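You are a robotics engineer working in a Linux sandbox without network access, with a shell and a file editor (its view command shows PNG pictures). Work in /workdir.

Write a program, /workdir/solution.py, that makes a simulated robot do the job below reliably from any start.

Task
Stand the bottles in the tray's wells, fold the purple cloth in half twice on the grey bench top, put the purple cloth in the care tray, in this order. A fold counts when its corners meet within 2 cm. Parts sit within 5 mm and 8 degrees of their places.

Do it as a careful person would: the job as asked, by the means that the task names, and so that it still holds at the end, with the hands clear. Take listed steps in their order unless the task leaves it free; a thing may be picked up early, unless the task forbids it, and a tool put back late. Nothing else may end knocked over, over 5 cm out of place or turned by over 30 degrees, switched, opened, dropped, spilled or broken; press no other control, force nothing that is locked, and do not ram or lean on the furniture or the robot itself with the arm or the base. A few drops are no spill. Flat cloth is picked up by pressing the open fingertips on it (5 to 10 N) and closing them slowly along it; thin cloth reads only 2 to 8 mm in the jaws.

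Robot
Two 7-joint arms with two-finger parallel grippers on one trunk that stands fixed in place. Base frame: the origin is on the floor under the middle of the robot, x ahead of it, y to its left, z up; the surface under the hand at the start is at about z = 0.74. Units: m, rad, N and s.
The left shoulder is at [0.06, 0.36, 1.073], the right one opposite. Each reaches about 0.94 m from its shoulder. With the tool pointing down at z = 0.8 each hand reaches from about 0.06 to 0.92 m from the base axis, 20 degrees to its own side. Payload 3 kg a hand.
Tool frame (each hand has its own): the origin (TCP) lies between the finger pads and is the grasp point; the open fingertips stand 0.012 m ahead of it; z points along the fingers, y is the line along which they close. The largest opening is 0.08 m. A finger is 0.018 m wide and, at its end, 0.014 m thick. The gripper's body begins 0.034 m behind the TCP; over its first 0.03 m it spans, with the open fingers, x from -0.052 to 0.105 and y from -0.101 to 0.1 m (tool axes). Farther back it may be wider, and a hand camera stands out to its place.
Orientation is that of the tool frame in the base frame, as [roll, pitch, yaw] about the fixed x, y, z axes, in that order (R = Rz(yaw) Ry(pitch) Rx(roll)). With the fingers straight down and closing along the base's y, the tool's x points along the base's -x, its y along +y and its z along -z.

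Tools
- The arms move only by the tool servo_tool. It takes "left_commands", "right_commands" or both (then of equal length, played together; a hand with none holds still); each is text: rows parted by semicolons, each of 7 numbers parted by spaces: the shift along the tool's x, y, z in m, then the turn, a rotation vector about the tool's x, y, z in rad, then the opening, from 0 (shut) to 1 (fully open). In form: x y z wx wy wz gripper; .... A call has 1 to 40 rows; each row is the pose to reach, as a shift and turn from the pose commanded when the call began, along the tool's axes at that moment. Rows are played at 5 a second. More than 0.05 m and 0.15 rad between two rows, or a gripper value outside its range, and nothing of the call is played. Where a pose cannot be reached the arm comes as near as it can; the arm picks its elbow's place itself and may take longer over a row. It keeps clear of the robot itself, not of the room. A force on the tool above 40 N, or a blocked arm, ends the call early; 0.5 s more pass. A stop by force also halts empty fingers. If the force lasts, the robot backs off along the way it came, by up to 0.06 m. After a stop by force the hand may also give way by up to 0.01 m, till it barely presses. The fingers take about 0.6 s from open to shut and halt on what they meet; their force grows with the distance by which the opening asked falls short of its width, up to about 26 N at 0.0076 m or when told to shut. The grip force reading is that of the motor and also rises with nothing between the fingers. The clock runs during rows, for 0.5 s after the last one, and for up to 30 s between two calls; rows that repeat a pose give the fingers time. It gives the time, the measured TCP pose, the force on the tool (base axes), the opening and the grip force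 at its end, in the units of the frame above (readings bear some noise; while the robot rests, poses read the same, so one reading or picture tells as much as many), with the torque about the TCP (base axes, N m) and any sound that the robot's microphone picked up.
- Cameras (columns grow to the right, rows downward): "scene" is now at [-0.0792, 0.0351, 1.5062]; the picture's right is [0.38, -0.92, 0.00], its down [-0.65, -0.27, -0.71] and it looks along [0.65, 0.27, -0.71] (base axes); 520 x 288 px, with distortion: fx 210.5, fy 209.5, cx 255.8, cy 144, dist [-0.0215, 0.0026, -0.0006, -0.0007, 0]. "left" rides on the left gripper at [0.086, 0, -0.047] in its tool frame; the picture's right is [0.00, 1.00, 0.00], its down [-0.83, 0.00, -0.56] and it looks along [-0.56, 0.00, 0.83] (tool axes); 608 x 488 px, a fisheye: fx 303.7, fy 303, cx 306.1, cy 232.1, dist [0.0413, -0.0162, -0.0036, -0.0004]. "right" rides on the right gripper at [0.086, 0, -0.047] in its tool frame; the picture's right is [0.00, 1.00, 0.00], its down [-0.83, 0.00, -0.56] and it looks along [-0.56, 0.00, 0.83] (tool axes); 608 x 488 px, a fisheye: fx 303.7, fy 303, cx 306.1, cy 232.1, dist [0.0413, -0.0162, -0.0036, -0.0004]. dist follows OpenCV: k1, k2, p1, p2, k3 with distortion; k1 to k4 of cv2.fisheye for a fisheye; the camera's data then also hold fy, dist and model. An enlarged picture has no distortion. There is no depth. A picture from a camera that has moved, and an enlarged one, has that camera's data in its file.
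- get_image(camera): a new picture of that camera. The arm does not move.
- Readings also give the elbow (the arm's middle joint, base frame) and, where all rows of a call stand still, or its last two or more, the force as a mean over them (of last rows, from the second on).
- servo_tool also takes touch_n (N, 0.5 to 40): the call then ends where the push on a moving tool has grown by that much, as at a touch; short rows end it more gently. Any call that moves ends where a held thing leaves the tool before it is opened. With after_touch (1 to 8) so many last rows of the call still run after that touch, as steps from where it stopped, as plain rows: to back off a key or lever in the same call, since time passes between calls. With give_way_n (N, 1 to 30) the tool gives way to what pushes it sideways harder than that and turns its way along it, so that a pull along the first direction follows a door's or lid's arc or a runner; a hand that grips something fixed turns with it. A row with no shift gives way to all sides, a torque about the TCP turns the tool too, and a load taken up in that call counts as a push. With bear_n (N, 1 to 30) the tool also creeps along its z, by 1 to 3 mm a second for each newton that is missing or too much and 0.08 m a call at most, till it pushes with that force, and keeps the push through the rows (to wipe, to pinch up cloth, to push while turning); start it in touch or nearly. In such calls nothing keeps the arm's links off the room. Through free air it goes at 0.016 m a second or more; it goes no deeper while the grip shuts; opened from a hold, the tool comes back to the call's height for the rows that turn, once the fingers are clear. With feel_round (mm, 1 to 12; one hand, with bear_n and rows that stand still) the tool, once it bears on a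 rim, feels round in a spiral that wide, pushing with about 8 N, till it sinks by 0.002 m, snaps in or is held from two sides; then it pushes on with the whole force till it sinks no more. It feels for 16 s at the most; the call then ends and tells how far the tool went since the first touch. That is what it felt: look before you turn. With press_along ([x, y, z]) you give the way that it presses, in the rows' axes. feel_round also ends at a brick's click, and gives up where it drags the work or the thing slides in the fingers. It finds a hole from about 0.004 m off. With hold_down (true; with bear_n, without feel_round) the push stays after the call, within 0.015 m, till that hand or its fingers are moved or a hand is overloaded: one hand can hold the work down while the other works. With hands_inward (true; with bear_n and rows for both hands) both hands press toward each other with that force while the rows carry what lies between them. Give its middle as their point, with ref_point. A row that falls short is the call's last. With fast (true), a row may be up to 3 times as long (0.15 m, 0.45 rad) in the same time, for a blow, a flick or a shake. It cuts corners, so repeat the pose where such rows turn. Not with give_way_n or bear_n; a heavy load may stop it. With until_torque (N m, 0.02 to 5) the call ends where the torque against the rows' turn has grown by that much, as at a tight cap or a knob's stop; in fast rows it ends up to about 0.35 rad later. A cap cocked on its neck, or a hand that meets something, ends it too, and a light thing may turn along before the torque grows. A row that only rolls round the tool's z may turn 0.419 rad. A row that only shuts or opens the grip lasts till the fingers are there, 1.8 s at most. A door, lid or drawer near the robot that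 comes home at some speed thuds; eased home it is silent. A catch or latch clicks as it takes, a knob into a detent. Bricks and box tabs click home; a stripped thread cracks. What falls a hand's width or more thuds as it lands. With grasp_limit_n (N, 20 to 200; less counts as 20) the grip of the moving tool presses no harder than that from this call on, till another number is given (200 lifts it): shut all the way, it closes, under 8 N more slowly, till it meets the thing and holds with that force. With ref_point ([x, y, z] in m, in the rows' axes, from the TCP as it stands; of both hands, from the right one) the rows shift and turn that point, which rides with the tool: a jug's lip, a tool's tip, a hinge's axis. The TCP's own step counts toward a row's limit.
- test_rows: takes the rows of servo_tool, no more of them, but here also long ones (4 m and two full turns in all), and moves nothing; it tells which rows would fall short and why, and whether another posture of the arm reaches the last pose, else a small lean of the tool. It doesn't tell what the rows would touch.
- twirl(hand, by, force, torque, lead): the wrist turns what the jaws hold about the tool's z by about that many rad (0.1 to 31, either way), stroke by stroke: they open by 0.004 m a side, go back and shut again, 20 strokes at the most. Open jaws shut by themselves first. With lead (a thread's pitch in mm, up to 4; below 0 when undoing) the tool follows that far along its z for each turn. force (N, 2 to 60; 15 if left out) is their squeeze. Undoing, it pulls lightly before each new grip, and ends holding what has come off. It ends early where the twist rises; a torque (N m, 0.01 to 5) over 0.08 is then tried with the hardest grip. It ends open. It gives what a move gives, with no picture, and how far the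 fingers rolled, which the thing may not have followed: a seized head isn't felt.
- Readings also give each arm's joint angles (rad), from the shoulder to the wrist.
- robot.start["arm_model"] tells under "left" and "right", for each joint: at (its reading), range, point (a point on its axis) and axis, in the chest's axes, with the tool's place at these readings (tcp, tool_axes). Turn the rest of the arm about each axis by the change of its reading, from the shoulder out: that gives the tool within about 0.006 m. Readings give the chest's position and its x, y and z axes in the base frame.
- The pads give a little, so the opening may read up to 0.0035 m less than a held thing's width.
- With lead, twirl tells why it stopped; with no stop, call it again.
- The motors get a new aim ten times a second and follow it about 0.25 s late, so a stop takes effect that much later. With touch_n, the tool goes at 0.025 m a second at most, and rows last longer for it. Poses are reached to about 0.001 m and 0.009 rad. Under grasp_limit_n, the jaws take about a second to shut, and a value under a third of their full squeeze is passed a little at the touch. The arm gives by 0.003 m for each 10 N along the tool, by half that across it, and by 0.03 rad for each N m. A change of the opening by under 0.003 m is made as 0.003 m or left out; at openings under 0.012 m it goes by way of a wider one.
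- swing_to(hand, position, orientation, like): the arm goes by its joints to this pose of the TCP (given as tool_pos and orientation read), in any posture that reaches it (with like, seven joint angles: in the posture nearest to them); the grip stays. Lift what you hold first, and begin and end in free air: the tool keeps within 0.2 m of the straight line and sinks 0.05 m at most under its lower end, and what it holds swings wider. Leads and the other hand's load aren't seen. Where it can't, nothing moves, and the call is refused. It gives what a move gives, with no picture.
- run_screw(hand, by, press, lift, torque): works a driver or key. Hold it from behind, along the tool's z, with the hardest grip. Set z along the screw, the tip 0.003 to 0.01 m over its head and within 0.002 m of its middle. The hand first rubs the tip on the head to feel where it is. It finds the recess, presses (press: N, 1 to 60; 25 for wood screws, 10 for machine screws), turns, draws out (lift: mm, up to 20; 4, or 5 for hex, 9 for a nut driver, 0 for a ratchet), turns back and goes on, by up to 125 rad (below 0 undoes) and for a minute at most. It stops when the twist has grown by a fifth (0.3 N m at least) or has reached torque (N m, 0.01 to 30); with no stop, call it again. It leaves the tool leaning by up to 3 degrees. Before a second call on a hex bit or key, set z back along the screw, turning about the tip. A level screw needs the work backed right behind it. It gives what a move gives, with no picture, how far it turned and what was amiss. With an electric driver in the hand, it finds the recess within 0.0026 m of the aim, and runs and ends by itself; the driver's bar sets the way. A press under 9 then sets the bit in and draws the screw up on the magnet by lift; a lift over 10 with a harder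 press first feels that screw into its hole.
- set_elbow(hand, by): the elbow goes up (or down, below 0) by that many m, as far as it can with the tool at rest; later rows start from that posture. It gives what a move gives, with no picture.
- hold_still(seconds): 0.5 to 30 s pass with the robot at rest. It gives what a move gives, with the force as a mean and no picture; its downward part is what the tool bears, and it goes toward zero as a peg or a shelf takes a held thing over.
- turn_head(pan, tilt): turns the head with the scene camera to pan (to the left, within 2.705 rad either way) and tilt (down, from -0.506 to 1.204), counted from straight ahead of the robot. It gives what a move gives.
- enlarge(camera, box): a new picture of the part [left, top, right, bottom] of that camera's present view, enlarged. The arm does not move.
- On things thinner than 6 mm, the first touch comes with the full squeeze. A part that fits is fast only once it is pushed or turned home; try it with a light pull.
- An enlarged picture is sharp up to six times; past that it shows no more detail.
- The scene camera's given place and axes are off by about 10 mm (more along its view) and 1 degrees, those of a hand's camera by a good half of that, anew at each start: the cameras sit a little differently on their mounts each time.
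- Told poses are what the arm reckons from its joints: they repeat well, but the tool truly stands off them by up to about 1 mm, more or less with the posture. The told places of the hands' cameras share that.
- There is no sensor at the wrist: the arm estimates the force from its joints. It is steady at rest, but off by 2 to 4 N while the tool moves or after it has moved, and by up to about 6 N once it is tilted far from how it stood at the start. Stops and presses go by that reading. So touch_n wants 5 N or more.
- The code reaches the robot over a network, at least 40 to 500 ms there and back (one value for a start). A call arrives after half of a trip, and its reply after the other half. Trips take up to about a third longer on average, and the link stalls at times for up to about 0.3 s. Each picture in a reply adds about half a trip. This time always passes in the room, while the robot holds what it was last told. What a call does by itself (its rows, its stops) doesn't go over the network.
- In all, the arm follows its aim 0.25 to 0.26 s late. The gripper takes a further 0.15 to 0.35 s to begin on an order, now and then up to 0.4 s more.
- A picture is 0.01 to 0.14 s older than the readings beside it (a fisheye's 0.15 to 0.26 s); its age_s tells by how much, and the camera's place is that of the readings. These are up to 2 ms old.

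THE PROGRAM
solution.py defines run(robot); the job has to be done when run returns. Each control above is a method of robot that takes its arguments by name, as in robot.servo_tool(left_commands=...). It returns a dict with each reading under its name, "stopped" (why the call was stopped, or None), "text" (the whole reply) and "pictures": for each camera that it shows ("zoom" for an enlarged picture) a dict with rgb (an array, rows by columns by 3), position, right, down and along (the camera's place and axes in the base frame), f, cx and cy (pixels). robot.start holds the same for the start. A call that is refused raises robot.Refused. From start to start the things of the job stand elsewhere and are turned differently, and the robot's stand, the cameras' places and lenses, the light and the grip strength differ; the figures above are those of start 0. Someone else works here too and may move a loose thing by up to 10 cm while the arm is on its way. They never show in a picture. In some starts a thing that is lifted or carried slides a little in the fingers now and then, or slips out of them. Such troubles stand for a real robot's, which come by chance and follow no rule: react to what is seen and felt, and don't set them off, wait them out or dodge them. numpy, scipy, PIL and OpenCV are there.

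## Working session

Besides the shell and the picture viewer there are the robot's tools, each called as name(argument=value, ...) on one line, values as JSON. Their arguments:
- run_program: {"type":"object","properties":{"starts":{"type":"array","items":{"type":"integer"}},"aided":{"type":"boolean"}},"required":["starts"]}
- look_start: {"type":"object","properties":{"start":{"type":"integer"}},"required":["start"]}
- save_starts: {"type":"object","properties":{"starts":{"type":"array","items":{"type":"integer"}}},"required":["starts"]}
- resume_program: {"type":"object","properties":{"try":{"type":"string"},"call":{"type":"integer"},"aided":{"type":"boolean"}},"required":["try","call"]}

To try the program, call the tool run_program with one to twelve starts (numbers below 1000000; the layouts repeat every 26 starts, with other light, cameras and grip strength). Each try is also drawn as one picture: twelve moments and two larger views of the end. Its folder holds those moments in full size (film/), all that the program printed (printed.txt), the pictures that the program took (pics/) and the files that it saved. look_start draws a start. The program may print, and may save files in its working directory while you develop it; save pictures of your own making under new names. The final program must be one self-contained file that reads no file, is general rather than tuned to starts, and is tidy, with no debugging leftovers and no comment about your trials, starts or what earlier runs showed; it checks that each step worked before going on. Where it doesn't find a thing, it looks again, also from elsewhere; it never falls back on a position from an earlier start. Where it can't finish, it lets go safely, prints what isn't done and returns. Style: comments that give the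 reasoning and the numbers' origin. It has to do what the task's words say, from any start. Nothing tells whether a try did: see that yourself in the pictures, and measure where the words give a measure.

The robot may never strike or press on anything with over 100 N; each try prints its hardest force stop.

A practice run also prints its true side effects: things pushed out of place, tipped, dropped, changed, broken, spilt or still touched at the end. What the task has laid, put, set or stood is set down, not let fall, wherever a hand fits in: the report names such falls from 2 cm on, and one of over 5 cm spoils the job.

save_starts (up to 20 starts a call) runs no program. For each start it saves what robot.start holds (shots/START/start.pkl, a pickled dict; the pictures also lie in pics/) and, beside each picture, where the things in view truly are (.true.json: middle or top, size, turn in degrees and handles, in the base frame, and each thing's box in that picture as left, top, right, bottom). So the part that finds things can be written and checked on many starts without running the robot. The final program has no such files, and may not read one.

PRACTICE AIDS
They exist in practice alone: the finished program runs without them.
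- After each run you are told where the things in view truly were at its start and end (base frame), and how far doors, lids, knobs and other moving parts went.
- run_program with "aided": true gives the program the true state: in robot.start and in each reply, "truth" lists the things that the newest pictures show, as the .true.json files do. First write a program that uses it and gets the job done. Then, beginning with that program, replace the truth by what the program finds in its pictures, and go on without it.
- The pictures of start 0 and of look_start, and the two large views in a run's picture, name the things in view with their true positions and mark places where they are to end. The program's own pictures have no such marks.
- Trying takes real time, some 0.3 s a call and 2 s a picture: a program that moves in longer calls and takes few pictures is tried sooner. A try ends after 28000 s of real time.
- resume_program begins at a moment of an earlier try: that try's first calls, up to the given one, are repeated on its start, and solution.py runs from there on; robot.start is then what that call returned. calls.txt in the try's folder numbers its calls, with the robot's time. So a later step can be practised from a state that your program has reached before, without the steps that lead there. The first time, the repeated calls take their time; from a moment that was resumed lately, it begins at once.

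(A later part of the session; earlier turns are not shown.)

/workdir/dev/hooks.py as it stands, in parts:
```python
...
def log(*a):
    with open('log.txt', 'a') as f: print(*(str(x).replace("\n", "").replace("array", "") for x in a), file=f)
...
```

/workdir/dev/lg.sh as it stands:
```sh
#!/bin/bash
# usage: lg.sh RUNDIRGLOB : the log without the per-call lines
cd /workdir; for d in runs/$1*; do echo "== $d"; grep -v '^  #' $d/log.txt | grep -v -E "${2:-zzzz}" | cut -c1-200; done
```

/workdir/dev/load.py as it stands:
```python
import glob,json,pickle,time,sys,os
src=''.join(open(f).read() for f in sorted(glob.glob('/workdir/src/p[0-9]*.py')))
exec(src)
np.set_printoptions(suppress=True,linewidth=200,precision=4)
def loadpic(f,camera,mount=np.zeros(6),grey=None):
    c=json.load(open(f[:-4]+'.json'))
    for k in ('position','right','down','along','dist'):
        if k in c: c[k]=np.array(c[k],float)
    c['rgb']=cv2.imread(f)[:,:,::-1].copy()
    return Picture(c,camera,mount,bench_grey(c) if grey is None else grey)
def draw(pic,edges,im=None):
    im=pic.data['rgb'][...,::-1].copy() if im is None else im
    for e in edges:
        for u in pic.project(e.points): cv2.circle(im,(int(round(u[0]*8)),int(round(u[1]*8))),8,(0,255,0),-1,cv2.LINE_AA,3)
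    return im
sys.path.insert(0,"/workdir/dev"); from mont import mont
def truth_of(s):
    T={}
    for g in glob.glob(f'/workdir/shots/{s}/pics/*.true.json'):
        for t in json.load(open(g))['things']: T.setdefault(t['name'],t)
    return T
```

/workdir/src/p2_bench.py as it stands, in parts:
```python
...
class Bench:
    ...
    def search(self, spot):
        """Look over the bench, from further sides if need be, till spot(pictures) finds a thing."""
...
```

```bash
cd /workdir && cat dev/hooks.py dev/ik.py dev/ik3.py dev/ik4.py dev/ik5.py
```

```text
# ---- development hooks
import functools, pickle, time
np.set_printoptions(suppress=True, linewidth=200, precision=3)
TRUTH = {}
def log(*a):
    with open('log.txt', 'a') as f: print(*(str(x).replace("\n", "").replace("array", "") for x in a), file=f)
class Spy:
    def __init__(s, r):
        s.r = r; s.start = r.start; s.Refused = r.Refused; s.n = 0; s.see(r.start)
    def see(s, o):
        for t in o.get('truth') or []: TRUTH[t['name']] = t
    def __getattr__(s, name):
        def call(**kw):
            o = getattr(s.r, name)(**kw); s.n += 1; s.see(o)
            if name == 'servo_tool':
                for h in HANDS:
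                    if h + '_commands' in kw:
                        log(f"  #{s.n} t={o['clock']:.1f} {h[0]} p={o[h+'_tool_pos']} F={o[h+'_force']} w={o[h+'_width']} q={np.round(o[h+'_joint angles'],1).tolist()}", {k: v for k, v in kw.items() if 'commands' not in k} or '', (o['stopped'] or '')[:90], [f'{k}: {v}' for k, v in o.items() if 'sound' in k or 'heard' in k] or '')
                for l in o['text'].splitlines():
                    if 'out of reach' in l: log('SHORT', f'#{s.n}', l[:230], np.round(o[l.split()[0] + '_joint angles'], 2) if l.split()[0] in HANDS else '')
            elif name in ('swing_to', 'set_elbow'): log(f"  #{s.n} {name} t={o['clock']:.1f}", kw['hand'], o[kw['hand'] + '_joint angles'])
            elif name in ('get_image', 'enlarge'): log(f"  #{s.n} {name} {kw['camera']}")
            return o
        return call
def _short(v):
    if isinstance(v, Bottle): return v.name[:3]
    if isinstance(v, np.ndarray): return str(v) if v.size < 14 else f'array{v.shape}'
    if isinstance(v, (tuple, list)): return '(' + ', '.join(_short(x) for x in v[:6]) + ')'
    if isinstance(v, dict): return '{' + ', '.join(f'{_short(k)}: {_short(x)}' for k, x in v.items()) + '}'
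    if isinstance(v, (float, np.floating)): return '%.4f' % v
    if isinstance(v, (str, int, bool, type(None), np.bool_)): return str(v)
    return type(v).__name__
def watch(*names):
    for n in names:
        if n not in globals(): continue
        def mk(f, n=n):
            @functools.wraps(f)
            def g(*a, **k):
                o = f(*a, **k); log(n, _short([x for x in a if not isinstance(x, (Picture, Rig, Bench, list))]), '->', _short(o)); return o
            return g
        globals()[n] = mk(globals()[n])
watch('spot_tray', 'fit_tray', 'fit_mounts', 'fit_bottle', 'fit_held_bottle', 'plan_carry', 'relay_place')
exec(open('/workdir/dev/load.py').read())
S=pickle.load(open('/workdir/shots/2/start.pkl','rb')); M=S['arm_model']; CH=np.array([0,0,1.073])
def fk(hand,q):
    m=M[hand]; R=np.eye(3); t=np.zeros(3); pts=[]
    for a,p,at,qi in zip(m['axis'],m['point'],m['at'],q):
        a=unit(a); p=np.array(p); pts.append(R@p+t+CH)
        Ri=Rotation.from_rotvec(a*(qi-at)).as_matrix()
        t=R@(p-Ri@p)+t; R=R@Ri
    return R@m['tcp']+t+CH,R@np.array(m['tool_axes']).T,pts
def ik(hand,pose,q0,q3=None):
    A=tool_axes(pose)
    def r(q):
        p,R,_=fk(hand,q)
        return np.r_[p-pose[:3],0.3*Rotation.from_matrix(R.T@A).as_rotvec(),0.3*(q[0]-q3) if q3 is not None else 0,1e-4*(q-q0)]
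    s=least_squares(r,q0); return s.x,np.abs(s.fun[:7]).max()
if __name__=='__main__':
    np.set_printoptions(precision=2,suppress=True,linewidth=200)
    p,R,pts=fk('left',[1.87,0.76,-0.66,2.8,0.06,-0.58,-0.15]); print(p,pts[3],pts[4])
    p,R,pts=fk('right',[0.456,0.4,0.361,2.649,-2.396,0.515,1.611]); print(p,pts[3],pts[4])
    for tilt in (0.6,0.5,0.4):
      for name,q0 in (('plain',[1.87,0.76,-0.66,2.8,0.06,-0.58,-0.15]),('flip',[-0.456,0.4,-0.361,2.649,2.396,0.515,-3.1])):
        pose=np.array([0.296,0.04,0.745,-np.pi/2,0.2,tilt]); print(tilt,name)
        q=np.array(q0)
        for q1 in ((1.9,1.6,1.3,1.0,0.7,0.4) if name=='plain' else (0.0,0.3,0.6,0.9,1.2,1.5)):
            q,e=ik('left',pose,q,q1); print('  ',q,'%.4f'%e,'elbow',fk('left',q)[2][3],'wrist',fk('left',q)[2][4])
__name__='x'; exec(open('/workdir/dev/ik.py').read())
np.set_printoptions(precision=2,suppress=True,linewidth=200)
def jac(hand,q):
    m=M[hand]; R=np.eye(3); t=np.zeros(3); P=[];A=[]
    for a,p,at,qi in zip(m['axis'],m['point'],m['at'],q):
        a=unit(a); p=np.array(p); P.append(R@p+t+CH); A.append(R@a)
        Ri=Rotation.from_rotvec(a*(qi-at)).as_matrix(); t=R@(p-Ri@p)+t; R=R@Ri
    tcp=R@m['tcp']+t+CH; P=np.array(P);A=np.array(A)
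    return tcp,R@np.array(m['tool_axes']).T,np.vstack([np.cross(A,tcp-P).T,A.T])
def track(hand,q,poses,n=20,trace=None):
    q=np.array(q,float)
    for a,b in zip(poses,poses[1:]):
        for u in np.arange(1,n+1)/n:
            p=a+u*(b-a); A=tool_axes(p)
            for _ in range(4):
                t,R,J=jac(hand,q); e=np.r_[p[:3]-t,Rotation.from_matrix(A@R.T).as_rotvec()]
                q=q+J.T@np.linalg.solve(J@J.T+1e-6*np.eye(6),e)
            if trace is not None: trace.append(q.copy())
    return q
if __name__=='x' and len(sys.argv)>1:
  for hand,E,lane,y,q in (('left',0.3,0,0,[0.38,0.0,0.26,2.74,-0.0,0.4,-0.94]),('right',0.4,-0.02,-0.02,[0.18,0.18,0.28,2.5,-0.1,0.48,-1.02]),('left',0.3,0.08,0.08,[-0.25,-0.13,0.76,2.86,0.23,0.38,-1.28])):
    H=lambda *a:hand_poses(stance(*a))[hand]
    P=[H([E+0.08,lane],0.86,WIDEST),H([E-0.008,lane],0.80,WIDEST,0,0.6),H([E-0.008,y],0.80,0.12,0,0.6),H([E-0.008,y],0.755,0.12,0,0.6),H([E+0.05,y],0.84,0.12,0,0.47),H([E+0.125,y],0.89,0.12,0,0.3),H([E+0.25,y],0.86,0.12,0,0)]
    print(hand,E)
    for a,b in zip(P,P[1:]): q=track(hand,q,[a,b]); print('  ',q)
import sys; A=sys.argv[1:]; sys.argv=sys.argv[:1]; exec(open('/workdir/dev/ik3.py').read())
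RANGE=np.array(M['left']['range'])
def nearest(hand,pose,like):
    Ax=tool_axes(pose); like=np.array(like,float)
    def r(q):
        p,R,_=fk(hand,q); return np.r_[100*(p-pose[:3]),30*Rotation.from_matrix(R.T@Ax).as_rotvec(),0.1*(q-like)]
    return least_squares(r,like).x
def case(kind,E,lane,like,hand='left'):
    H=lambda *a:hand_poses(stance(*a))[hand]
    span={'strip':0.12,'sheet':0.245}[kind]
    P=[H([max(E+0.03,0.40),lane],0.90,0.32,0,0.6),H([E-0.008,lane],0.80,span,0,0.6),H([E-0.008,lane],0.745,span,0,0.6),H([E+0.024,lane],0.775,span,0,0.6),H([E-0.008,lane],0.775,span,0,0.6)]
    if kind=='strip': P+=[H([E+0.05,lane],0.83,span,0,0.47),H([E+0.125,lane],0.88,span,0,0.3),H([E+0.19,lane],0.83,span,0,0.15),H([E+0.25,lane],0.765,span,0,0)]
    else: P+=[H([E+0.10,lane],1.07,span),H([E-0.04,lane],1.08,span),H([E-0.04,lane],0.93,span),H([E+0.1,lane],0.8,span),H([E+0.3,lane],0.768,span)]
    q=nearest(hand,P[0],like); T=[q]; track(hand,q,P,8,T); T=np.array(T)
    m=np.minimum(T-RANGE[:,0],RANGE[:,1]-T).min(0)
    return T,m
if A and A[0]=='1':
  for kind in ('strip','sheet'):
    for like in ([0.4,0.2,0.3,2.7,-2.2,0.5,1.2],[0.0,0.3,0.7,2.7,-2.2,0.6,1.2],[-0.4,0.5,1.0,2.7,-2.3,0.8,1.1],[-0.7,0.7,1.2,2.7,-2.3,1.0,1.0]):
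        print(kind,like)
        for E in (0.30,0.35,0.40,0.45):
            row=[]
            for lane in (-0.09,-0.04,0.0,0.04,0.09):
                T,m=case(kind,E,lane,like); row.append('%5.2f j%d m%.2f q3 %.1f'%(m.min(),m.argmin()+1,T[:,5].min(),T[-1,2]))
            print('  ',E,' | '.join(row))
import sys; sys.argv=sys.argv[:1]; exec(open('/workdir/dev/ik4.py').read())
for kind,E,lane in (('strip',0.30,0.0),('strip',0.45,0.09),('sheet',0.35,0.09),('sheet',0.45,-0.09)):
    T,m=case(kind,E,lane,[-0.7,0.7,1.2,2.7,-2.3,1.0,1.0]); print(kind,E,lane)
    for q in T[::8]: 
        p,R,pts=fk('left',q); print('  ',q,'tcp',p,'elbow',pts[3],'wrist',pts[4])
```

```bash
cd /workdir && dev/lg.sh 055_start39 'spot_|stands_in|fit_|plan_c|CARRY|^ \[' | tail -50; dev/lg.sh 055_start48 'spot_|stands_in|fit_|plan_c|CARRY|see_corner|MID|take_corners|^ \[' | cut -c1-170
```

```text
VIEW v2 #134 f0 t=247 area 0.55 rect 224 x 258 fill 0.80 [[438,47,3],[471,-138,12],[672,-59,5],[620,102,3]] gaps 188 216 169 190 257 283
PINCH [0.0031, 0.002]
stretch () -> 0.1729
LETGO [([0.649, 0.069, 0.767]), ([ 0.649, -0.108,  0.768])] [0.0027, 0.002] [[643,-132,17],[419,-128,1],[448,-11,1],[624,84,17]] gaps 225 121 201 217 230 295
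spread ([ 0.551  0.042  0.768  0.16  -1.338  0.   ]) -> None
VIEW v3 #156 f0 t=311 area 0.65 rect 232 x 253 fill 0.93 [[639,-133,11],[420,-128,1],[449,-11,1],[620,75,11]] gaps 219 121 192 209 226 285
PINCH [0.002, 0.0023]
stretch () -> 0.2087
LETGO [([0.649, 0.086, 0.768]), ([ 0.65 , -0.128,  0.769])] [0.002, 0.0023] [[455,81,2],[526,-197,1],[626,-147,1],[649,73,26]] gaps 287 112 223 196 285 298
spread ([ 0.547  0.053  0.768  0.183 -1.445  0.   ]) -> None
VIEW v4 #179 f0 t=376 area 0.65 rect 223 x 291 fill 0.84 [[454,80,2],[528,-199,1],[626,-147,1],[669,105,6]] gaps 289 111 256 216 285 335
pull_hem_to_edge ([[ 0.455  0.08 ] [ 0.528 -0.197]]) -> None
VIEW v5 #188 f0 t=400 area 0.69 rect 226 x 282 fill 0.91 [[341,120,2],[337,-160,-2],[447,-140,2],[562,85,6]] gaps 280 112 253 224 281 333
TOOK [([0.342, 0.104, 0.775]), ([ 0.342, -0.141,  0.773])] [0.0016, 0.0016] [[341,118,33],[338,-160,39],[441,-142,1],[558,84,6]] gaps 278 111 255 221 280 330
take_corners ([[ 0.335  0.122] [ 0.334 -0.161]]) -> [0.018 0.018]
see_corner (left, [0.378 0.125], [-1.  1.]) -> [0.364 0.095]
MID [[525,114,137],[527,-161,149],[385,-184,1],[376,104,16]] gaps 275 206 289 192 356 333
see_corner (right, [ 0.378 -0.165], [-1. -1.]) -> [ 0.383 -0.182]
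see_corner (left, [0.364 0.095], [-1.  1.]) -> [0.371 0.09 ]
MID [[402,93,42],[425,-182,53],[380,-186,1],[376,103,16]] gaps 276 69 289 38 283 292
see_corner (right, [ 0.383 -0.182], [-1. -1.]) -> [ 0.379 -0.184]
LETGO [([0.394, 0.074, 0.764]), ([ 0.403, -0.168,  0.764])] [0.0016, 0.0016] [[393,88,22],[404,-187,33],[363,-186,1],[380,100,18]] gaps 275 52 287 18 276 288
fold_sheet ([[ 0.335  0.122] [ 0.334 -0.161]]) -> None
VIEW v6 #219 f1 t=453 area 0.55 rect 157 x 305 fill 0.97 [[380,90,7],[382,-190,4],[363,-186,1],[380,100,18]] gaps 280 20 287 15 277 290
shove ([ 0.442 -0.044], [ 0.51 -0.07], -1.5522, 1.5522) -> None
VIEW v7 #226 f1 t=472 area 0.55 rect 158 x 304 fill 0.95 [[621,32,6],[353,-32,3],[352,-12,1],[629,35,18]] gaps 276 20 281 15 273 284
shove ([ 0.453 -0.069], [ 0.425 -0.07 ], -0.2115, 0.2115) -> None
VIEW v8 #233 f1 t=489 area 0.55 rect 158 x 305 fill 0.96 [[612,-8,6],[334,-16,0],[337,4,-3],[620,-7,18]] gaps 278 20 284 14 275 287
shove ([ 0.419 -0.073], [ 0.425 -0.07 ], 0.0251, 0.0041) -> None
VIEW v9 #240 f1 t=506 area 0.55 rect 158 x 300 fill 0.97 [[618,-7,6],[338,-14,2],[340,6,-1],[627,-6,18]] gaps 280 20 288 15 278 290
SHORT #242 left hand out of reach, approached as far as the arm can: row 3 (row 3: the arm would meet the other arm; short by 0.019 m and 0.105 rad) [ 0.88  0.3  -0.05  2.54 -0.02  0.02 -0.7 ]
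TOOK [([ 0.341, -0.012,  0.774]), ([ 0.341, -0.134,  0.774])] [0.002, 0.0023] [[608,-6,6],[338,-22,41],[338,5,34],[617,-5,18]] gaps 273 28 280 15 272 280
take_corners ([[ 0.335  0.007] [ 0.334 -0.149]]) -> [0.018 0.018]
see_corner (left, [0.63  0.001], [1. 1.]) -> [ 0.633 -0.013]
MID [[609,-6,6],[474,-22,147],[474,4,141],[617,-5,18]] gaps 196 27 189 14 191 193
see_corner (right, [ 0.631 -0.142], [ 1. -1.]) -> [ 0.627 -0.135]
see_corner (left, [ 0.633 -0.013], [1. 1.]) -> [ 0.615 -0.007]
MID [[614,-6,6],[598,-25,52],[599,2,46],[623,-5,18]] gaps 52 28 38 15 43 47
see_corner (right, [ 0.627 -0.135], [ 1. -1.]) -> [ 0.621 -0.134]
LETGO [([ 0.596, -0.011,  0.765]), ([ 0.603, -0.134,  0.762])] [0.002, 0.0023] [[616,-7,5],[596,-22,32],[594,5,26],[624,-2,15]] gaps 37 28 33 14 33 38
fold_strip ([[ 0.335  0.007] [ 0.334 -0.149] [ 0.631 -0.142] [ 0.63   0.001]]) -> None
VIEW v10 #270 f2 t=565 area 0.29 rect 155 x 162 fill 0.95 [[616,-6,5],[631,-18,5],[621,6,12],[626,0,13]] gaps 19 27 8 14 15 20
shove ([ 0.563 -0.064], [ 0.443 -0.07 ], 2.3477, -0.7769) -> None
VIEW v11 #277 f2 t=587 area 0.29 rect 153 x 163 fill 0.97 [[363,-71,5],[361,-51,6],[351,-76,12],[352,-68,14]] gaps 20 28 8 15 15 21
shove ([ 0.443 -0.073], [ 0.423 -0.07 ], -0.0215, 1.5923) -> None
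VIEW v12 #284 f2 t=600 area 0.29 rect 155 x 163 fill 0.97 [[342,-66,4],[340,-46,4],[329,-70,8],[330,-62,10]] gaps 20 27 8 14 14 20
TOOK [([ 0.342, -0.063,  0.773])] [0.0027] [[342,-65,31],[339,-46,35],[335,-70,43],[333,-65,44]] gaps 20 26 5 16 15 22
LETGO [([0.698, 0.308, 0.789])] [0.0027] [[699,311,45],[686,297,51],[705,307,60],[706,306,60]] gaps 20 23 1 17 17 24
stow ([ 0.327 -0.063]) -> None
VIEW v13 #302 f2 t=643 area 0.30 rect 157 x 166 fill 0.97 [[712,294,11],[699,282,12],[723,293,14],[727,285,14]] gaps 18 26 9 18 11 28
== runs/055_start48
relay_place (pol) -> [ 0.672 -0.056]
set_in_well (pol, [ 0.586  0.535  0.848 -0.079  0.     0.   ]) -> True
relay_place (cle) -> [ 0.672 -0.052]
set_in_well (cle, [ 0.657  0.547  0.836 -0.096  0.     0.   ]) -> True
relay_place (oil) -> [ 0.672 -0.056]
set_in_well (oil, [0.724 0.56  0.824 0.093 0.    0.   ]) -> True
LANE 0.45202471476257483 4.440892098500626e-16 [0.673 0.439 0.177]
VIEW v0 #163 f0 t=289 area 0.23 rect 167 x 175 fill 0.67 [[558,98,7],[584,25,4],[706,96,15],[640,175,1]] gaps 78 142 104 113 148 160
PINCH [0.0017, 0.0021]
stretch () -> 0.2500
LETGO [([0.752, 0.124, 0.768]), ([ 0.751, -0.127,  0.768])] [0.0017, 0.0019] [[601,31,1],[762,-173,19],[588,0,1],[702,95,3]] gaps 261 246 148 120 34 275
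spread ([ 0.652  0.098  0.768  0.118 -0.767  0.   ]) -> None
VIEW v1 #180 f0 t=334 area 0.45 rect 230 x 262 fill 0.62 [[603,37,1],[769,-167,1],[590,5,1],[711,83,5]] gaps 263 248 144 117 35 257
PINCH [0.0017, 0.0021]
stretch () -> 0.2047
LETGO [([0.751, 0.103, 0.767]), ([ 0.751, -0.103,  0.767])] [0.0017, 0.0021] [[710,-83,10],[552,-69,17],[743,-130,15],[737,60,23]] gaps 159 201 190 146 58 226
spread ([ 0.689  0.06   0.768  0.163 -0.751  0.   ]) -> None
VIEW v2 #203 f0 t=393 area 0.33 rect 218 x 241 fill 0.52 [[708,-72,6],[554,-76,17],[746,-119,4],[759,74,41]] gaps 154 197 197 159 60 255
PINCH [0.003, 0.0025]
stretch () -> 0.1861
LETGO [([0.751, 0.095, 0.767]), ([ 0.751, -0.095,  0.767])] [0.0021, 0.0023] [[727,-81,16],[527,-48,12],[745,-105,25],[767,81,6]] gaps 203 226 188 167 31 273
spread ([0.737 0.004 0.768 0.174 0.109 0.   ]) -> None
VIEW v3 #221 f0 t=441 area 0.34 rect 237 x 249 fill 0.49 [[726,-78,6],[528,-49,12],[755,-97,29],[774,79,16]] gaps 200 233 177 164 42 277
PINCH [0.004, 0.0]
stretch () -> 0.2500
LETGO [([0.752, 0.125, 0.768]), ([ 0.752, -0.125,  0.767])] [0.0038, 0.0] [[658,0,1],[503,104,1],[614,80,25],[772,131,5]] gaps 187 116 167 174 94 270
spread ([ 0.656  0.026  0.768  0.22  -0.898  0.   ]) -> None
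VIEW v4 #245 f0 t=498 area 0.32 rect 160 x 295 fill 0.57 [[658,0,1],[501,104,1],[613,81,25],[770,132,1]] gaps 188 117 167 173 96 270
PINCH [0.0017, 0.0023]
stretch () -> 0.2018
LETGO [([0.752, 0.1  , 0.768]), ([ 0.751, -0.102,  0.767])] [0.0017, 0.0023] [[723,-121,15],[731,103,4],[718,-57,36],[655,-39,29]] gaps 224 164 66 107 68 163
spread ([0.607 0.079 0.768 0.15  1.038 0.   ]) -> None
VIEW v5 #267 f0 t=553 area 0.28 rect 173 x 243 fill 0.55 [[724,-126,18],[714,90,1],[730,-54,29],[656,-41,29]] gaps 217 148 75 109 73 146
PINCH [0.0025, 0.0025]
stretch () -> 0.2006
LETGO [([0.752, 0.103, 0.767]), ([ 0.751, -0.102,  0.767])] [0.0023, 0.0023] [[751,-112,39],[719,112,4],[776,-22,1],[557,-69,28]] gaps 229 146 226 199 101 244
spread ([ 0.743 -0.022  0.768  0.172 -0.075  0.   ]) -> None
VIEW v6 #284 f0 t=600 area 0.43 rect 248 x 251 fill 0.58 [[741,-122,20],[717,97,9],[780,-16,1],[556,-69,28]] gaps 221 130 232 193 115 232
shove ([ 0.699 -0.052], [0.642 0.   ], -0.1362) -> None
VIEW v7 #292 f0 t=622 area 0.43 rect 249 x 251 fill 0.58 [[675,-76,20],[684,145,10],[739,24,1],[494,-3,21]] gaps 221 133 247 195 120 241
PINCH [0.0025, 0.0017]
stretch () -> 0.1283
LETGO [([0.753, 0.066, 0.768]), ([ 0.751, -0.066,  0.766])] [0.0025, 0.0017] [[733,-145,4],[741,81,26],[590,92,2],[521,-125,14]] gaps 227 153 228 213 277 302
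spread ([ 0.714  0.072  0.768  0.128 -0.031  0.   ]) -> None
VIEW v8 #310 f0 t=666 area 0.63 rect 244 x 251 fill 0.87 [[731,-147,10],[712,58,21],[590,92,2],[521,-125,14]] gaps 206 128 228 211 278 265
PINCH [0.0017, 0.0015]
stretch () -> 0.2500
LETGO [([0.752, 0.125, 0.768]), ([ 0.752, -0.126,  0.767])] [0.0017, 0.0015] [[742,-131,11],[564,14,13],[702,176,9],[582,68,21]] gaps 230 213 162 256 310 57
spread ([ 0.668 -0.036  0.768  0.223  0.713  0.   ]) -> None
VIEW v9 #327 f0 t=710 area 0.48 rect 233 x 279 fill 0.62 [[744,-140,25],[563,12,13],[694,180,7],[579,65,21]] gaps 237 213 163 263 324 56
PINCH [0.0017, 0.0019]
stretch () -> 0.1833
LETGO [([0.753, 0.094, 0.768]), ([ 0.752, -0.093,  0.767])] [0.0017, 0.0019] [[727,-131,23],[538,-179,13],[478,98,11],[744,125,1]] gaps 195 283 268 258 339 367
spread ([ 0.671 -0.049  0.768  0.182  0.774  0.   ]) -> None
VIEW v10 #344 f0 t=757 area 0.92 rect 290 x 292 fill 0.92 [[720,-114,10],[538,-179,13],[478,98,10],[751,126,1]] gaps 193 283 275 242 322 372
pull_hem_to_edge ([[ 0.479  0.098] [ 0.54  -0.182]]) -> None
VIEW v11 #352 f0 t=779 area 0.92 rect 289 x 293 fill 0.91 [[629,-116,9],[438,-141,13],[432,141,7],[721,132,1]] gaps 193 282 289 265 324 393
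TOOK [([0.444, 0.121, 0.772]), ([ 0.443, -0.125,  0.773])] [0.0017, 0.0017] [[622,-115,7],[438,-137,40],[436,138,43],[710,136,1]] gaps 188 275 277 266 316 387
LETGO [([0.523, 0.122, 0.763]), ([ 0.507, -0.12 ,  0.764])] [0.0017, 0.0017] [[474,-132,1],[506,-132,32],[524,139,36],[496,145,16]] gaps 45 272 35 278 278 278
fold_sheet ([[ 0.432  0.142] [ 0.437 -0.145]]) -> None
VIEW v12 #382 f1 t=832 area 0.52 rect 150 x 302 fill 0.96 [[474,-132,1],[484,-134,9],[495,142,17],[494,147,13]] gaps 13 276 6 280 275 281
shove ([0.556 0.004], [0.612 0.07 ], -1.5148, 1.5148) -> None
VIEW v13 #389 f1 t=850 area 0.52 rect 150 x 300 fill 0.97 [[468,141,1],[467,131,9],[742,144,17],[747,146,13]] gaps 13 275 7 279 274 280
shove ([0.556 0.07 ], [0.527 0.07 ], -0.0017, 0.0355) -> None
VIEW v14 #396 f1 t=867 area 0.52 rect 149 x 302 fill 0.96 [[442,140,-9],[437,131,8],[717,140,16],[722,142,13]] gaps 20 280 6 281 276 285
TOOK [([0.442, 0.122, 0.772]), ([ 0.443, -0.   ,  0.773])] [0.0023, 0.0021] [[440,142,34],[439,130,37],[710,133,16],[716,135,13]] gaps 12 272 7 277 271 278
LETGO [([0.697, 0.117, 0.763]), ([ 0.702, -0.006,  0.766])] [0.0023, 0.0021] [[698,137,25],[697,125,28],[711,140,5],[713,144,5]] gaps 12 31 4 26 24 34
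fold_strip ([[ 0.436  0.141] [ 0.435 -0.007] [ 0.731  0.002] [ 0.725  0.143]]) -> None
VIEW v15 #424 f2 t=914 area 0.27 rect 149 x 156 fill 0.96 [[719,137,10],[721,130,5],[711,140,5],[713,144,4]] gaps 9 14 5 11 10 16
shove ([0.662 0.064], [0.545 0.07 ], 2.2550, -0.6842) -> None
VIEW v16 #431 f2 t=936 area 0.27 rect 150 x 156 fill 0.96 [[453,68,9],[457,75,6],[455,61,4],[451,61,4]] gaps 9 14 4 9 9 15
shove ([0.548 0.067], [0.525 0.07 ], 0.0108, 1.5600) -> None
VIEW v17 #438 f2 t=949 area 0.27 rect 149 x 156 fill 0.96 [[431,70,9],[435,76,5],[433,63,4],[429,62,4]] gaps 8 13 4 10 9 15
TOOK [([0.442, 0.069, 0.772])] [0.003] [[432,71,48],[436,78,42],[436,65,42],[435,64,43]] gaps 10 13 2 9 9 14
LETGO [([0.639, 0.358, 0.788])] [0.003] [[633,353,64],[629,359,58],[640,352,58],[642,349,59]] gaps 9 13 4 11 9 16
stow ([0.43  0.069]) -> None
VIEW v18 #456 f2 t=992 area 0.28 rect 152 x 162 fill 0.96 [[618,333,14],[615,341,9],[624,331,13],[624,323,13]] gaps 10 14 8 12 6 21
```

```bash
cd /workdir && cat > dev/fs.py <<'EOF'
# fold statistics from aided logs
import glob,re,sys,ast,numpy as np
np.set_printoptions(suppress=True,linewidth=200,precision=0)
def C(l):
    m=re.search(r'(\[\[-?\d+,-?\d+,-?\d+\].*?\]\]) gaps',l); return np.array(ast.literal_eval(m.group(1))) if m else None
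for d in sorted(sum((glob.glob(f'/workdir/runs/{g}*') for g in sys.argv[1:]),[])):
    try: L=[l for l in open(d+'/log.txt') if not l.startswith('  #')]
    except: continue
    for i,l in enumerate(L):
        if l.startswith('fold_sheet') or l.startswith('fold_strip'):
            prev=[x for x in L[max(0,i-12):i] if x.startswith(('MID','LETGO'))]
            nxt=[x for x in L[i:i+6] if x.startswith('VIEW')]
            if len(prev)<3 or not nxt or C(prev[-1]) is None or C(nxt[0]) is None: continue
            m1,m2,lg=[C(x) for x in prev[-3:]]; fin=C(nxt[0])
            if m1 is None: continue
            up=np.argsort(-m1[:,2])[:2]; lo=[k for k in range(4) if k not in up]
            way=-1 if 'sheet' in l else 1
            out=[]
            if way<0:
                up=sorted(up,key=lambda k:-m1[k,1]); lo=sorted(lo,key=lambda k:-m1[k,1])
                for u,w in zip(up,lo):
                    out.append('creep %3d %3d %3d | long %3d side %3d dz %3d'%(way*(m2[w,0]-m1[w,0]),way*(lg[w,0]-m2[w,0]),way*(fin[w,0]-lg[w,0]),way*(fin[u,0]-fin[w,0]),fin[u,1]-fin[w,1],fin[u,2]-fin[w,2]))
            else:
                a=fin[up].mean(0)-fin[lo].mean(0)
                out.append('creep %3d %3d %3d | long %3d side %3d dz %3d'%((m2-m1)[lo,0].mean(),(lg-m2)[lo,0].mean(),(fin-lg)[lo,0].mean(),*a))
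                D=np.linalg.norm(fin[:,None]-fin[None],axis=2); out.append('max %2d'%D.max())
                last=[x for x in L[i:] if x.startswith('VIEW')][-1]; c=C(last); out.append('end %2d'%np.linalg.norm(c[:,None]-c[None],axis=2).max())
            print(d.split('/')[-1].ljust(12),l[:10],'  ||  '.join(out),re.search(r'rect \d+ x \d+',nxt[0]).group(0))
EOF
python3 dev/fs.py 04 05 | sort -k2,2 -s
```

```text
053_start0   fold_sheet creep   1   6   1 | long  -4 side  -6 dz   1  ||  creep   0   0   0 | long  -2 side   4 dz   5 rect 150 x 300
053_start2   fold_sheet creep   1   2   0 | long  -3 side  -8 dz  -2  ||  creep   0   0   0 | long  -1 side  -2 dz   4 rect 149 x 303
053_start3   fold_sheet creep   1   8   1 | long  -5 side  -8 dz   1  ||  creep   0   1  -1 | long   4 side   6 dz   1 rect 149 x 301
053_start0   fold_strip creep   0   2   0 | long   2 side   3 dz   1  ||  max  7  ||  end 10 rect 148 x 157
053_start3   fold_strip creep   0   1   0 | long   7 side   2 dz   2  ||  max 13  ||  end 10 rect 151 x 156
054_start2   fold_strip creep   0   0   1 | long   6 side   2 dz   2  ||  max 12  ||  end  8 rect 154 x 155
047_start11  fold_sheet creep   0   1   0 | long   1 side  -3 dz   1  ||  creep   3   6   0 | long  -8 side   6 dz   3 rect 150 x 303
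053_start17  fold_sheet creep   1   8   0 | long   1 side  -6 dz   4  ||  creep   0   0   0 | long  -4 side   8 dz   1 rect 149 x 302
055_start28  fold_sheet creep   0   4   0 | long   0 side -11 dz   7  ||  creep   1   1   0 | long  -6 side  14 dz   3 rect 152 x 297
055_start32  fold_sheet creep   0   1   0 | long  -5 side  -2 dz   3  ||  creep   0   3   1 | long  -6 side   7 dz  -1 rect 152 x 304
055_start34  fold_sheet creep   0   3  -1 | long  -1 side   1 dz   4  ||  creep   0   1   0 | long   0 side   6 dz   0 rect 151 x 297
055_start35  fold_sheet creep   0   0   0 | long  -6 side  -8 dz   6  ||  creep   0   3   0 | long   0 side   5 dz   1 rect 151 x 299
055_start39  fold_sheet creep   0  -4   0 | long   0 side -10 dz -11  ||  creep   5  17   0 | long -19 side  -4 dz   3 rect 157 x 305
055_start48  fold_sheet creep   0   4   2 | long  -1 side  -5 dz   4  ||  creep   0   6   0 | long -10 side  -2 dz   8 rect 150 x 302
048_start11  fold_strip creep   0   5   0 | long -13 side  -9 dz   5  ||  max 19  ||  end 19 rect 155 x 160
049_start11  fold_strip creep   2   0   0 | long  -4 side  -4 dz   4  ||  max  9  ||  end  9 rect 153 x 154
053_start17  fold_strip creep   1   8   2 | long   3 side  -1 dz   8  ||  max 10  ||  end  9 rect 153 x 153
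055_start32  fold_strip creep   0   2   0 | long   4 side  -3 dz   0  ||  max 11  ||  end  8 rect 152 x 156
055_start35  fold_strip creep   1   4   0 | long   2 side  -2 dz   3  ||  max  9  ||  end 12 rect 154 x 155
055_start39  fold_strip creep   5   1   1 | long   5 side  -3 dz   0  ||  max 26  ||  end 28 rect 155 x 162
055_start48  fold_strip creep   2  -3   0 | long   8 side  -8 dz   3  ||  max 16  ||  end 20 rect 149 x 156
```

```bash
cd /workdir && ls runs/055_start39/ runs/055_start39/pics | head -150 | tr '\n' ' '; grep -n -A32 'VIEW v5' runs/055_start39/log.txt | cut -c1-150; cat dev/last.sh dev/mont.py
```

```text
runs/055_start39/: calls.txt film film.png log.txt pics printed.txt snap00.png snap01.png snap02.png snap03.png snap04.png snap05.png snap05l.png snap05r.png snap06.png snap07.png snap08.png snap09.png snap09l.png snap09r.png snap10.png snap11.png snap12.png snap12l.png snap13.png solution.py state00.pkl state01.pkl state02.pkl state03.pkl state04.pkl state05.pkl state06.pkl state07.pkl state08.pkl state09.pkl state10.pkl state11.pkl state12.pkl state13.pkl view00.pkl view01.pkl view02.pkl view03.pkl view04.pkl view05.pkl view06.pkl view07.pkl view08.pkl view09.pkl view10.pkl view11.pkl view12.pkl view13.pkl  runs/055_start39/pics: 000_left.json 000_left.png 000_right.json 000_right.png 000_scene.json 000_scene.png 002_left.json 002_left.png 003_right.json 003_right.png 005_left.json 005_left.png 007_right.json 007_right.png 009_left.json 009_left.png 010_zoom.json 010_zoom.png 014_zoom.json 014_zoom.png 017_zoom.json 017_zoom.png 019_zoom.json 019_zoom.png 022_zoom.json 022_zoom.png 026_zoom.json 026_zoom.png 028_zoom.json 028_zoom.png 031_zoom.json 031_zoom.png 034_left.json 034_left.png 035_right.json 035_right.png 037_left.json 037_left.png 038_right.json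 038_right.png 041_zoom.json 041_zoom.png 043_left.json 043_left.png 044_right.json 044_right.png 047_left.json 047_left.png 048_right.json 048_right.png 053_zoom.json 053_zoom.png 058_zoom.json 058_zoom.png 059_zoom.json 059_zoom.png 066_left.json 066_left.png 068_right.json 068_right.png 070_left.json 070_left.png 071_right.json 071_right.png 075_zoom.json 075_zoom.png 081_zoom.json 081_zoom.png 082_zoom.json 082_zoom.png 092_left.json 092_left.png 094_right.json 094_right.png 096_left.json 096_left.png 097_right.json 097_right.png 101_zoom.json 101_zoom.png 106_zoom.json 106_zoom.png 107_zoom.json 107_zoom.png 117_left.json 117_left.png 118_right.json 118_right.png 120_left.json 120_left.png 121_right.json 121_right.png 124_left.json 302:VIEW v5 #188 f0 t=400 area 0.69 rect 226 x 282 fill 0.91 [[341,120,2],[337,-160,-2],[447,-140,2],[562,85,6]] gaps 280 112 253 224 281 333
303-  #189 t=405.8 l p=[0.43, 0.1025, 0.8513] F=[-1.1, 1.2, 2.6] w=0.0 q=[0.4, 0.2, 0.2, 2.6, -0.1, 0.4, -0.9]   
304-  #189 t=405.8 r p=[0.432, -0.1429, 0.8466] F=[-0.5, -1.0, 1.2] w=0.0 q=[0.3, 0.1, 0.2, 2.6, -0.1, 0.4, -1.0]   
305-  #190 t=408.3 l p=[0.3423, 0.1034, 0.7937] F=[1.2, -0.2, 1.2] w=0.08 q=[1.1, 0.2, -0.3, 2.7, -2.0, 0.4, 1.2]   
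306-  #190 t=408.3 r p=[0.3433, -0.1411, 0.7921] F=[0.9, 0.9, 1.1] w=0.08 q=[0.8, 0.2, -0.1, 2.7, -2.2, 0.4, 1.3]   
307-  #191 t=412.1 l p=[0.3748, 0.1034, 0.7775] F=[-0.7, 0.5, -1.3] w=0.08 q=[1.0, 0.3, -0.3, 2.6, -2.1, 0.4, 1.3]   
308-  #191 t=412.1 r p=[0.3751, -0.1409, 0.7767] F=[1.2, 1.4, 1.1] w=0.08 q=[0.7, 0.3, -0.1, 2.6, -2.2, 0.4, 1.3]   
309-  #192 t=415.4 l p=[0.3422, 0.1038, 0.755] F=[1.3, 0.3, 2.4] w=0.0016 q=[1.1, 0.4, -0.3, 2.6, -2.1, 0.4, 1.4]   
310-  #192 t=415.4 r p=[0.3419, -0.1411, 0.7536] F=[2.7, 1.2, 2.2] w=0.0016 q=[0.8, 0.3, -0.1, 2.7, -2.3, 0.5, 1.4]   
311-  #193 t=416.5 l p=[0.3422, 0.1038, 0.7549] F=[1.5, 0.5, 2.5] w=0.0016 q=[1.1, 0.4, -0.3, 2.6, -2.1, 0.4, 1.4]   
312-  #193 t=416.5 r p=[0.3419, -0.1411, 0.7536] F=[2.6, 1.2, 2.2] w=0.0016 q=[0.8, 0.3, -0.1, 2.7, -2.3, 0.5, 1.4]   
313-  #194 t=417.9 l p=[0.3417, 0.1037, 0.7753] F=[-0.9, 0.9, -0.9] w=0.0016 q=[1.1, 0.3, -0.3, 2.6, -2.1, 0.4, 1.3]   
314-  #194 t=417.9 r p=[0.342, -0.1408, 0.7734] F=[0.5, 1.4, 1.7] w=0.0016 q=[0.8, 0.3, -0.1, 2.7, -2.2, 0.5, 1.3]   
315-  #195 get_image scene
316-TOOK [([0.342, 0.104, 0.775]), ([ 0.342, -0.141,  0.773])] [0.0016, 0.0016] [[341,118,33],[338,-160,39],[441,-142,1],[558,84,6]] gaps 278 111 255 
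317-  #196 enlarge left
318-  #197 enlarge right
319-take_corners ([[ 0.335  0.122] [ 0.334 -0.161]]) -> [0.018 0.018]
320-  #198 t=421.9 l p=[0.4497, 0.0976, 1.0699] F=[-2.0, 0.1, 1.2] w=0.0016 q=[1.2, -0.3, -0.6, 2.3, -0.2, 1.1, -0.8]   
321-  #198 t=421.9 r p=[0.4491, -0.138, 1.0704] F=[-0.2, -0.8, -0.4] w=0.0016 q=[1.1, -0.3, -0.5, 2.4, -0.2, 1.1, -0.9]   
322-  #199 set_elbow t=423.0 left [1.21, -0.274, -0.581, 2.323, -0.182, 1.058, -0.838]
323-  #200 set_elbow t=424.5 right [0.717, -0.298, -0.187, 2.391, -0.075, 1.047, -0.99]
324-  #201 t=426.2 l p=[0.3095, 0.0977, 1.0801] F=[0.8, -0.9, 1.6] w=0.0016 q=[1.2, -0.6, -0.4, 2.6, -0.2, 1.2, -0.6]   
325-  #201 t=426.2 r p=[0.3095, -0.1377, 1.0794] F=[0.8, -0.6, 1.2] w=0.0016 q=[0.7, -0.7, -0.0, 2.7, -0.0, 1.2, -0.8]   
326-  #202 t=432.0 l p=[0.6501, 0.101, 0.7685] F=[-2.5, -1.5, 0.9] w=0.0016 q=[0.8, 0.8, -0.4, 1.8, 0.4, 0.6, -1.4]   
327-  #202 t=432.0 r p=[0.6505, -0.142, 0.7688] F=[-0.5, -0.6, 0.9] w=0.0016 q=[0.4, 0.7, -0.1, 1.9, 0.1, 0.6, -1.3]   
328-  #203 t=434.9 l p=[0.5261, 0.0997, 0.88] F=[1.4, -0.9, 1.4] w=0.0016 q=[1.0, 0.3, -0.5, 2.3, 0.2, 0.6, -1.2]   
329-  #203 t=434.9 r p=[0.526, -0.1413, 0.8804] F=[0.5, -0.6, -0.3] w=0.0016 q=[0.5, 0.2, -0.1, 2.3, 0.0, 0.6, -1.1]   
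330-  #204 set_elbow t=436.0 left [1.044, 0.302, -0.522, 2.274, 0.241, 0.623, -1.229]
331-  #205 enlarge left
332-see_corner (left, [0.378 0.125], [-1.  1.]) -> [0.364 0.095]
333-  #206 enlarge right
334-  #207 get_image scene
#!/bin/bash
cd /workdir; d=$(ls -d runs/* | tail -1); python3 dev/mont.py ${1:-3} ${2:-600} $d/snap*.png; date
import sys,cv2,numpy as np,os
def mont(files,out,cols=3,size=500):
    ims=[]
    for f in files:
        im=cv2.imread(f) if isinstance(f,str) else f
        s=size/max(im.shape[:2]); im=cv2.resize(im,None,fx=s,fy=s,interpolation=cv2.INTER_AREA)
        c=np.zeros((size,size,3),np.uint8); c[:im.shape[0],:im.shape[1]]=im[:size,:size]
        if isinstance(f,str): cv2.putText(c,f.split('/')[-3][:12]+' '+os.path.basename(f)[:-4] if f.count('/')>=2 else f,(5,18),0,0.5,(0,255,255),1)
        ims.append((c,im.shape[0]))
    while len(ims)%cols: ims.append((np.zeros((size,size,3),np.uint8),1))
    rows=[]
    for i in range(0,len(ims),cols):
        h=min(size,max(x[1] for x in ims[i:i+cols])); rows.append(np.hstack([x[0][:h] for x in ims[i:i+cols]]))
    cv2.imwrite(out,np.vstack(rows))
if __name__=='__main__':
    mont(sys.argv[3:],'/workdir/tmp/m.png',int(sys.argv[1]),int(sys.argv[2]))
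```

```bash
cd /workdir && grep -n -A22 '#205 enlarge' runs/055_start39/log.txt | cut -c1-130; ls runs/055_start39/pics | grep png | awk -F_ '$1>=200 && $1<=222' | tr '\n' ' '; P=runs/055_start39; python3 dev/mont.py 3 450 $P/snap05.png $(ls $P/pics/2{05,06,10,11,09}_zoom.png 2>/dev/null) $P/snap06.png
```

```text
331:  #205 enlarge left
332-see_corner (left, [0.378 0.125], [-1.  1.]) -> [0.364 0.095]
333-  #206 enlarge right
334-  #207 get_image scene
335-MID [[525,114,137],[527,-161,149],[385,-184,1],[376,104,16]] gaps 275 206 289 192 356 333
336-see_corner (right, [ 0.378 -0.165], [-1. -1.]) -> [ 0.383 -0.182]
337-  #208 t=440.2 l p=[0.4031, 0.0783, 0.7845] F=[0.4, -1.6, 3.5] w=0.0016 q=[1.1, 0.4, -0.4, 2.5, 0.4, 0.3, -1.1]   
338-  #208 t=440.2 r p=[0.4226, -0.1632, 0.7853] F=[0.5, -0.4, 0.9] w=0.0016 q=[0.5, 0.3, -0.0, 2.7, -0.0, 0.2, -1.1]   
339-  #209 enlarge left
340-see_corner (left, [0.364 0.095], [-1.  1.]) -> [0.371 0.09 ]
341-  #210 enlarge right
342-  #211 get_image scene
343-MID [[402,93,42],[425,-182,53],[380,-186,1],[376,103,16]] gaps 276 69 289 38 283 292
344-see_corner (right, [ 0.383 -0.182], [-1. -1.]) -> [ 0.379 -0.184]
345-  #212 t=443.2 l p=[0.3941, 0.0736, 0.764] F=[-0.1, -0.9, 1.4] w=0.0016 q=[1.1, 0.4, -0.3, 2.5, 0.5, 0.2, -1.2]   
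346-  #212 t=443.2 r p=[0.4029, -0.1681, 0.7644] F=[-0.4, -0.3, 0.8] w=0.0016 q=[0.6, 0.3, -0.0, 2.7, -0.0, 0.1, -1.1]   
347-  #213 get_image scene
348-LETGO [([0.394, 0.074, 0.764]), ([ 0.403, -0.168,  0.764])] [0.0016, 0.0016] [[393,88,22],[404,-187,33],[363,-186,1],[380,100,
349-  #214 t=445.0 l p=[0.3941, 0.0736, 0.7641] F=[0.0, -1.0, 1.6] w=0.0398 q=[1.1, 0.4, -0.3, 2.5, 0.5, 0.2, -1.2]   
350-  #214 t=445.0 r p=[0.4031, -0.1681, 0.7646] F=[-0.4, -0.2, 0.8] w=0.0398 q=[0.6, 0.3, -0.0, 2.7, -0.0, 0.1, -1.1]   
351-  #215 t=446.9 l p=[0.3943, 0.073, 0.8436] F=[-1.5, -1.7, -0.9] w=0.0398 q=[1.3, 0.2, -0.5, 2.6, 0.2, 0.4, -1.0]   
352-  #215 t=446.9 r p=[0.4024, -0.1678, 0.8443] F=[-0.4, 0.8, 0.2] w=0.0398 q=[0.6, 0.0, -0.1, 2.7, -0.0, 0.3, -1.1]   
353-fold_sheet ([[ 0.335  0.122] [ 0.334 -0.161]]) -> None
204_scene.png 209_zoom.png 210_scene.png 219_zoom.png 220_scene.png 
```

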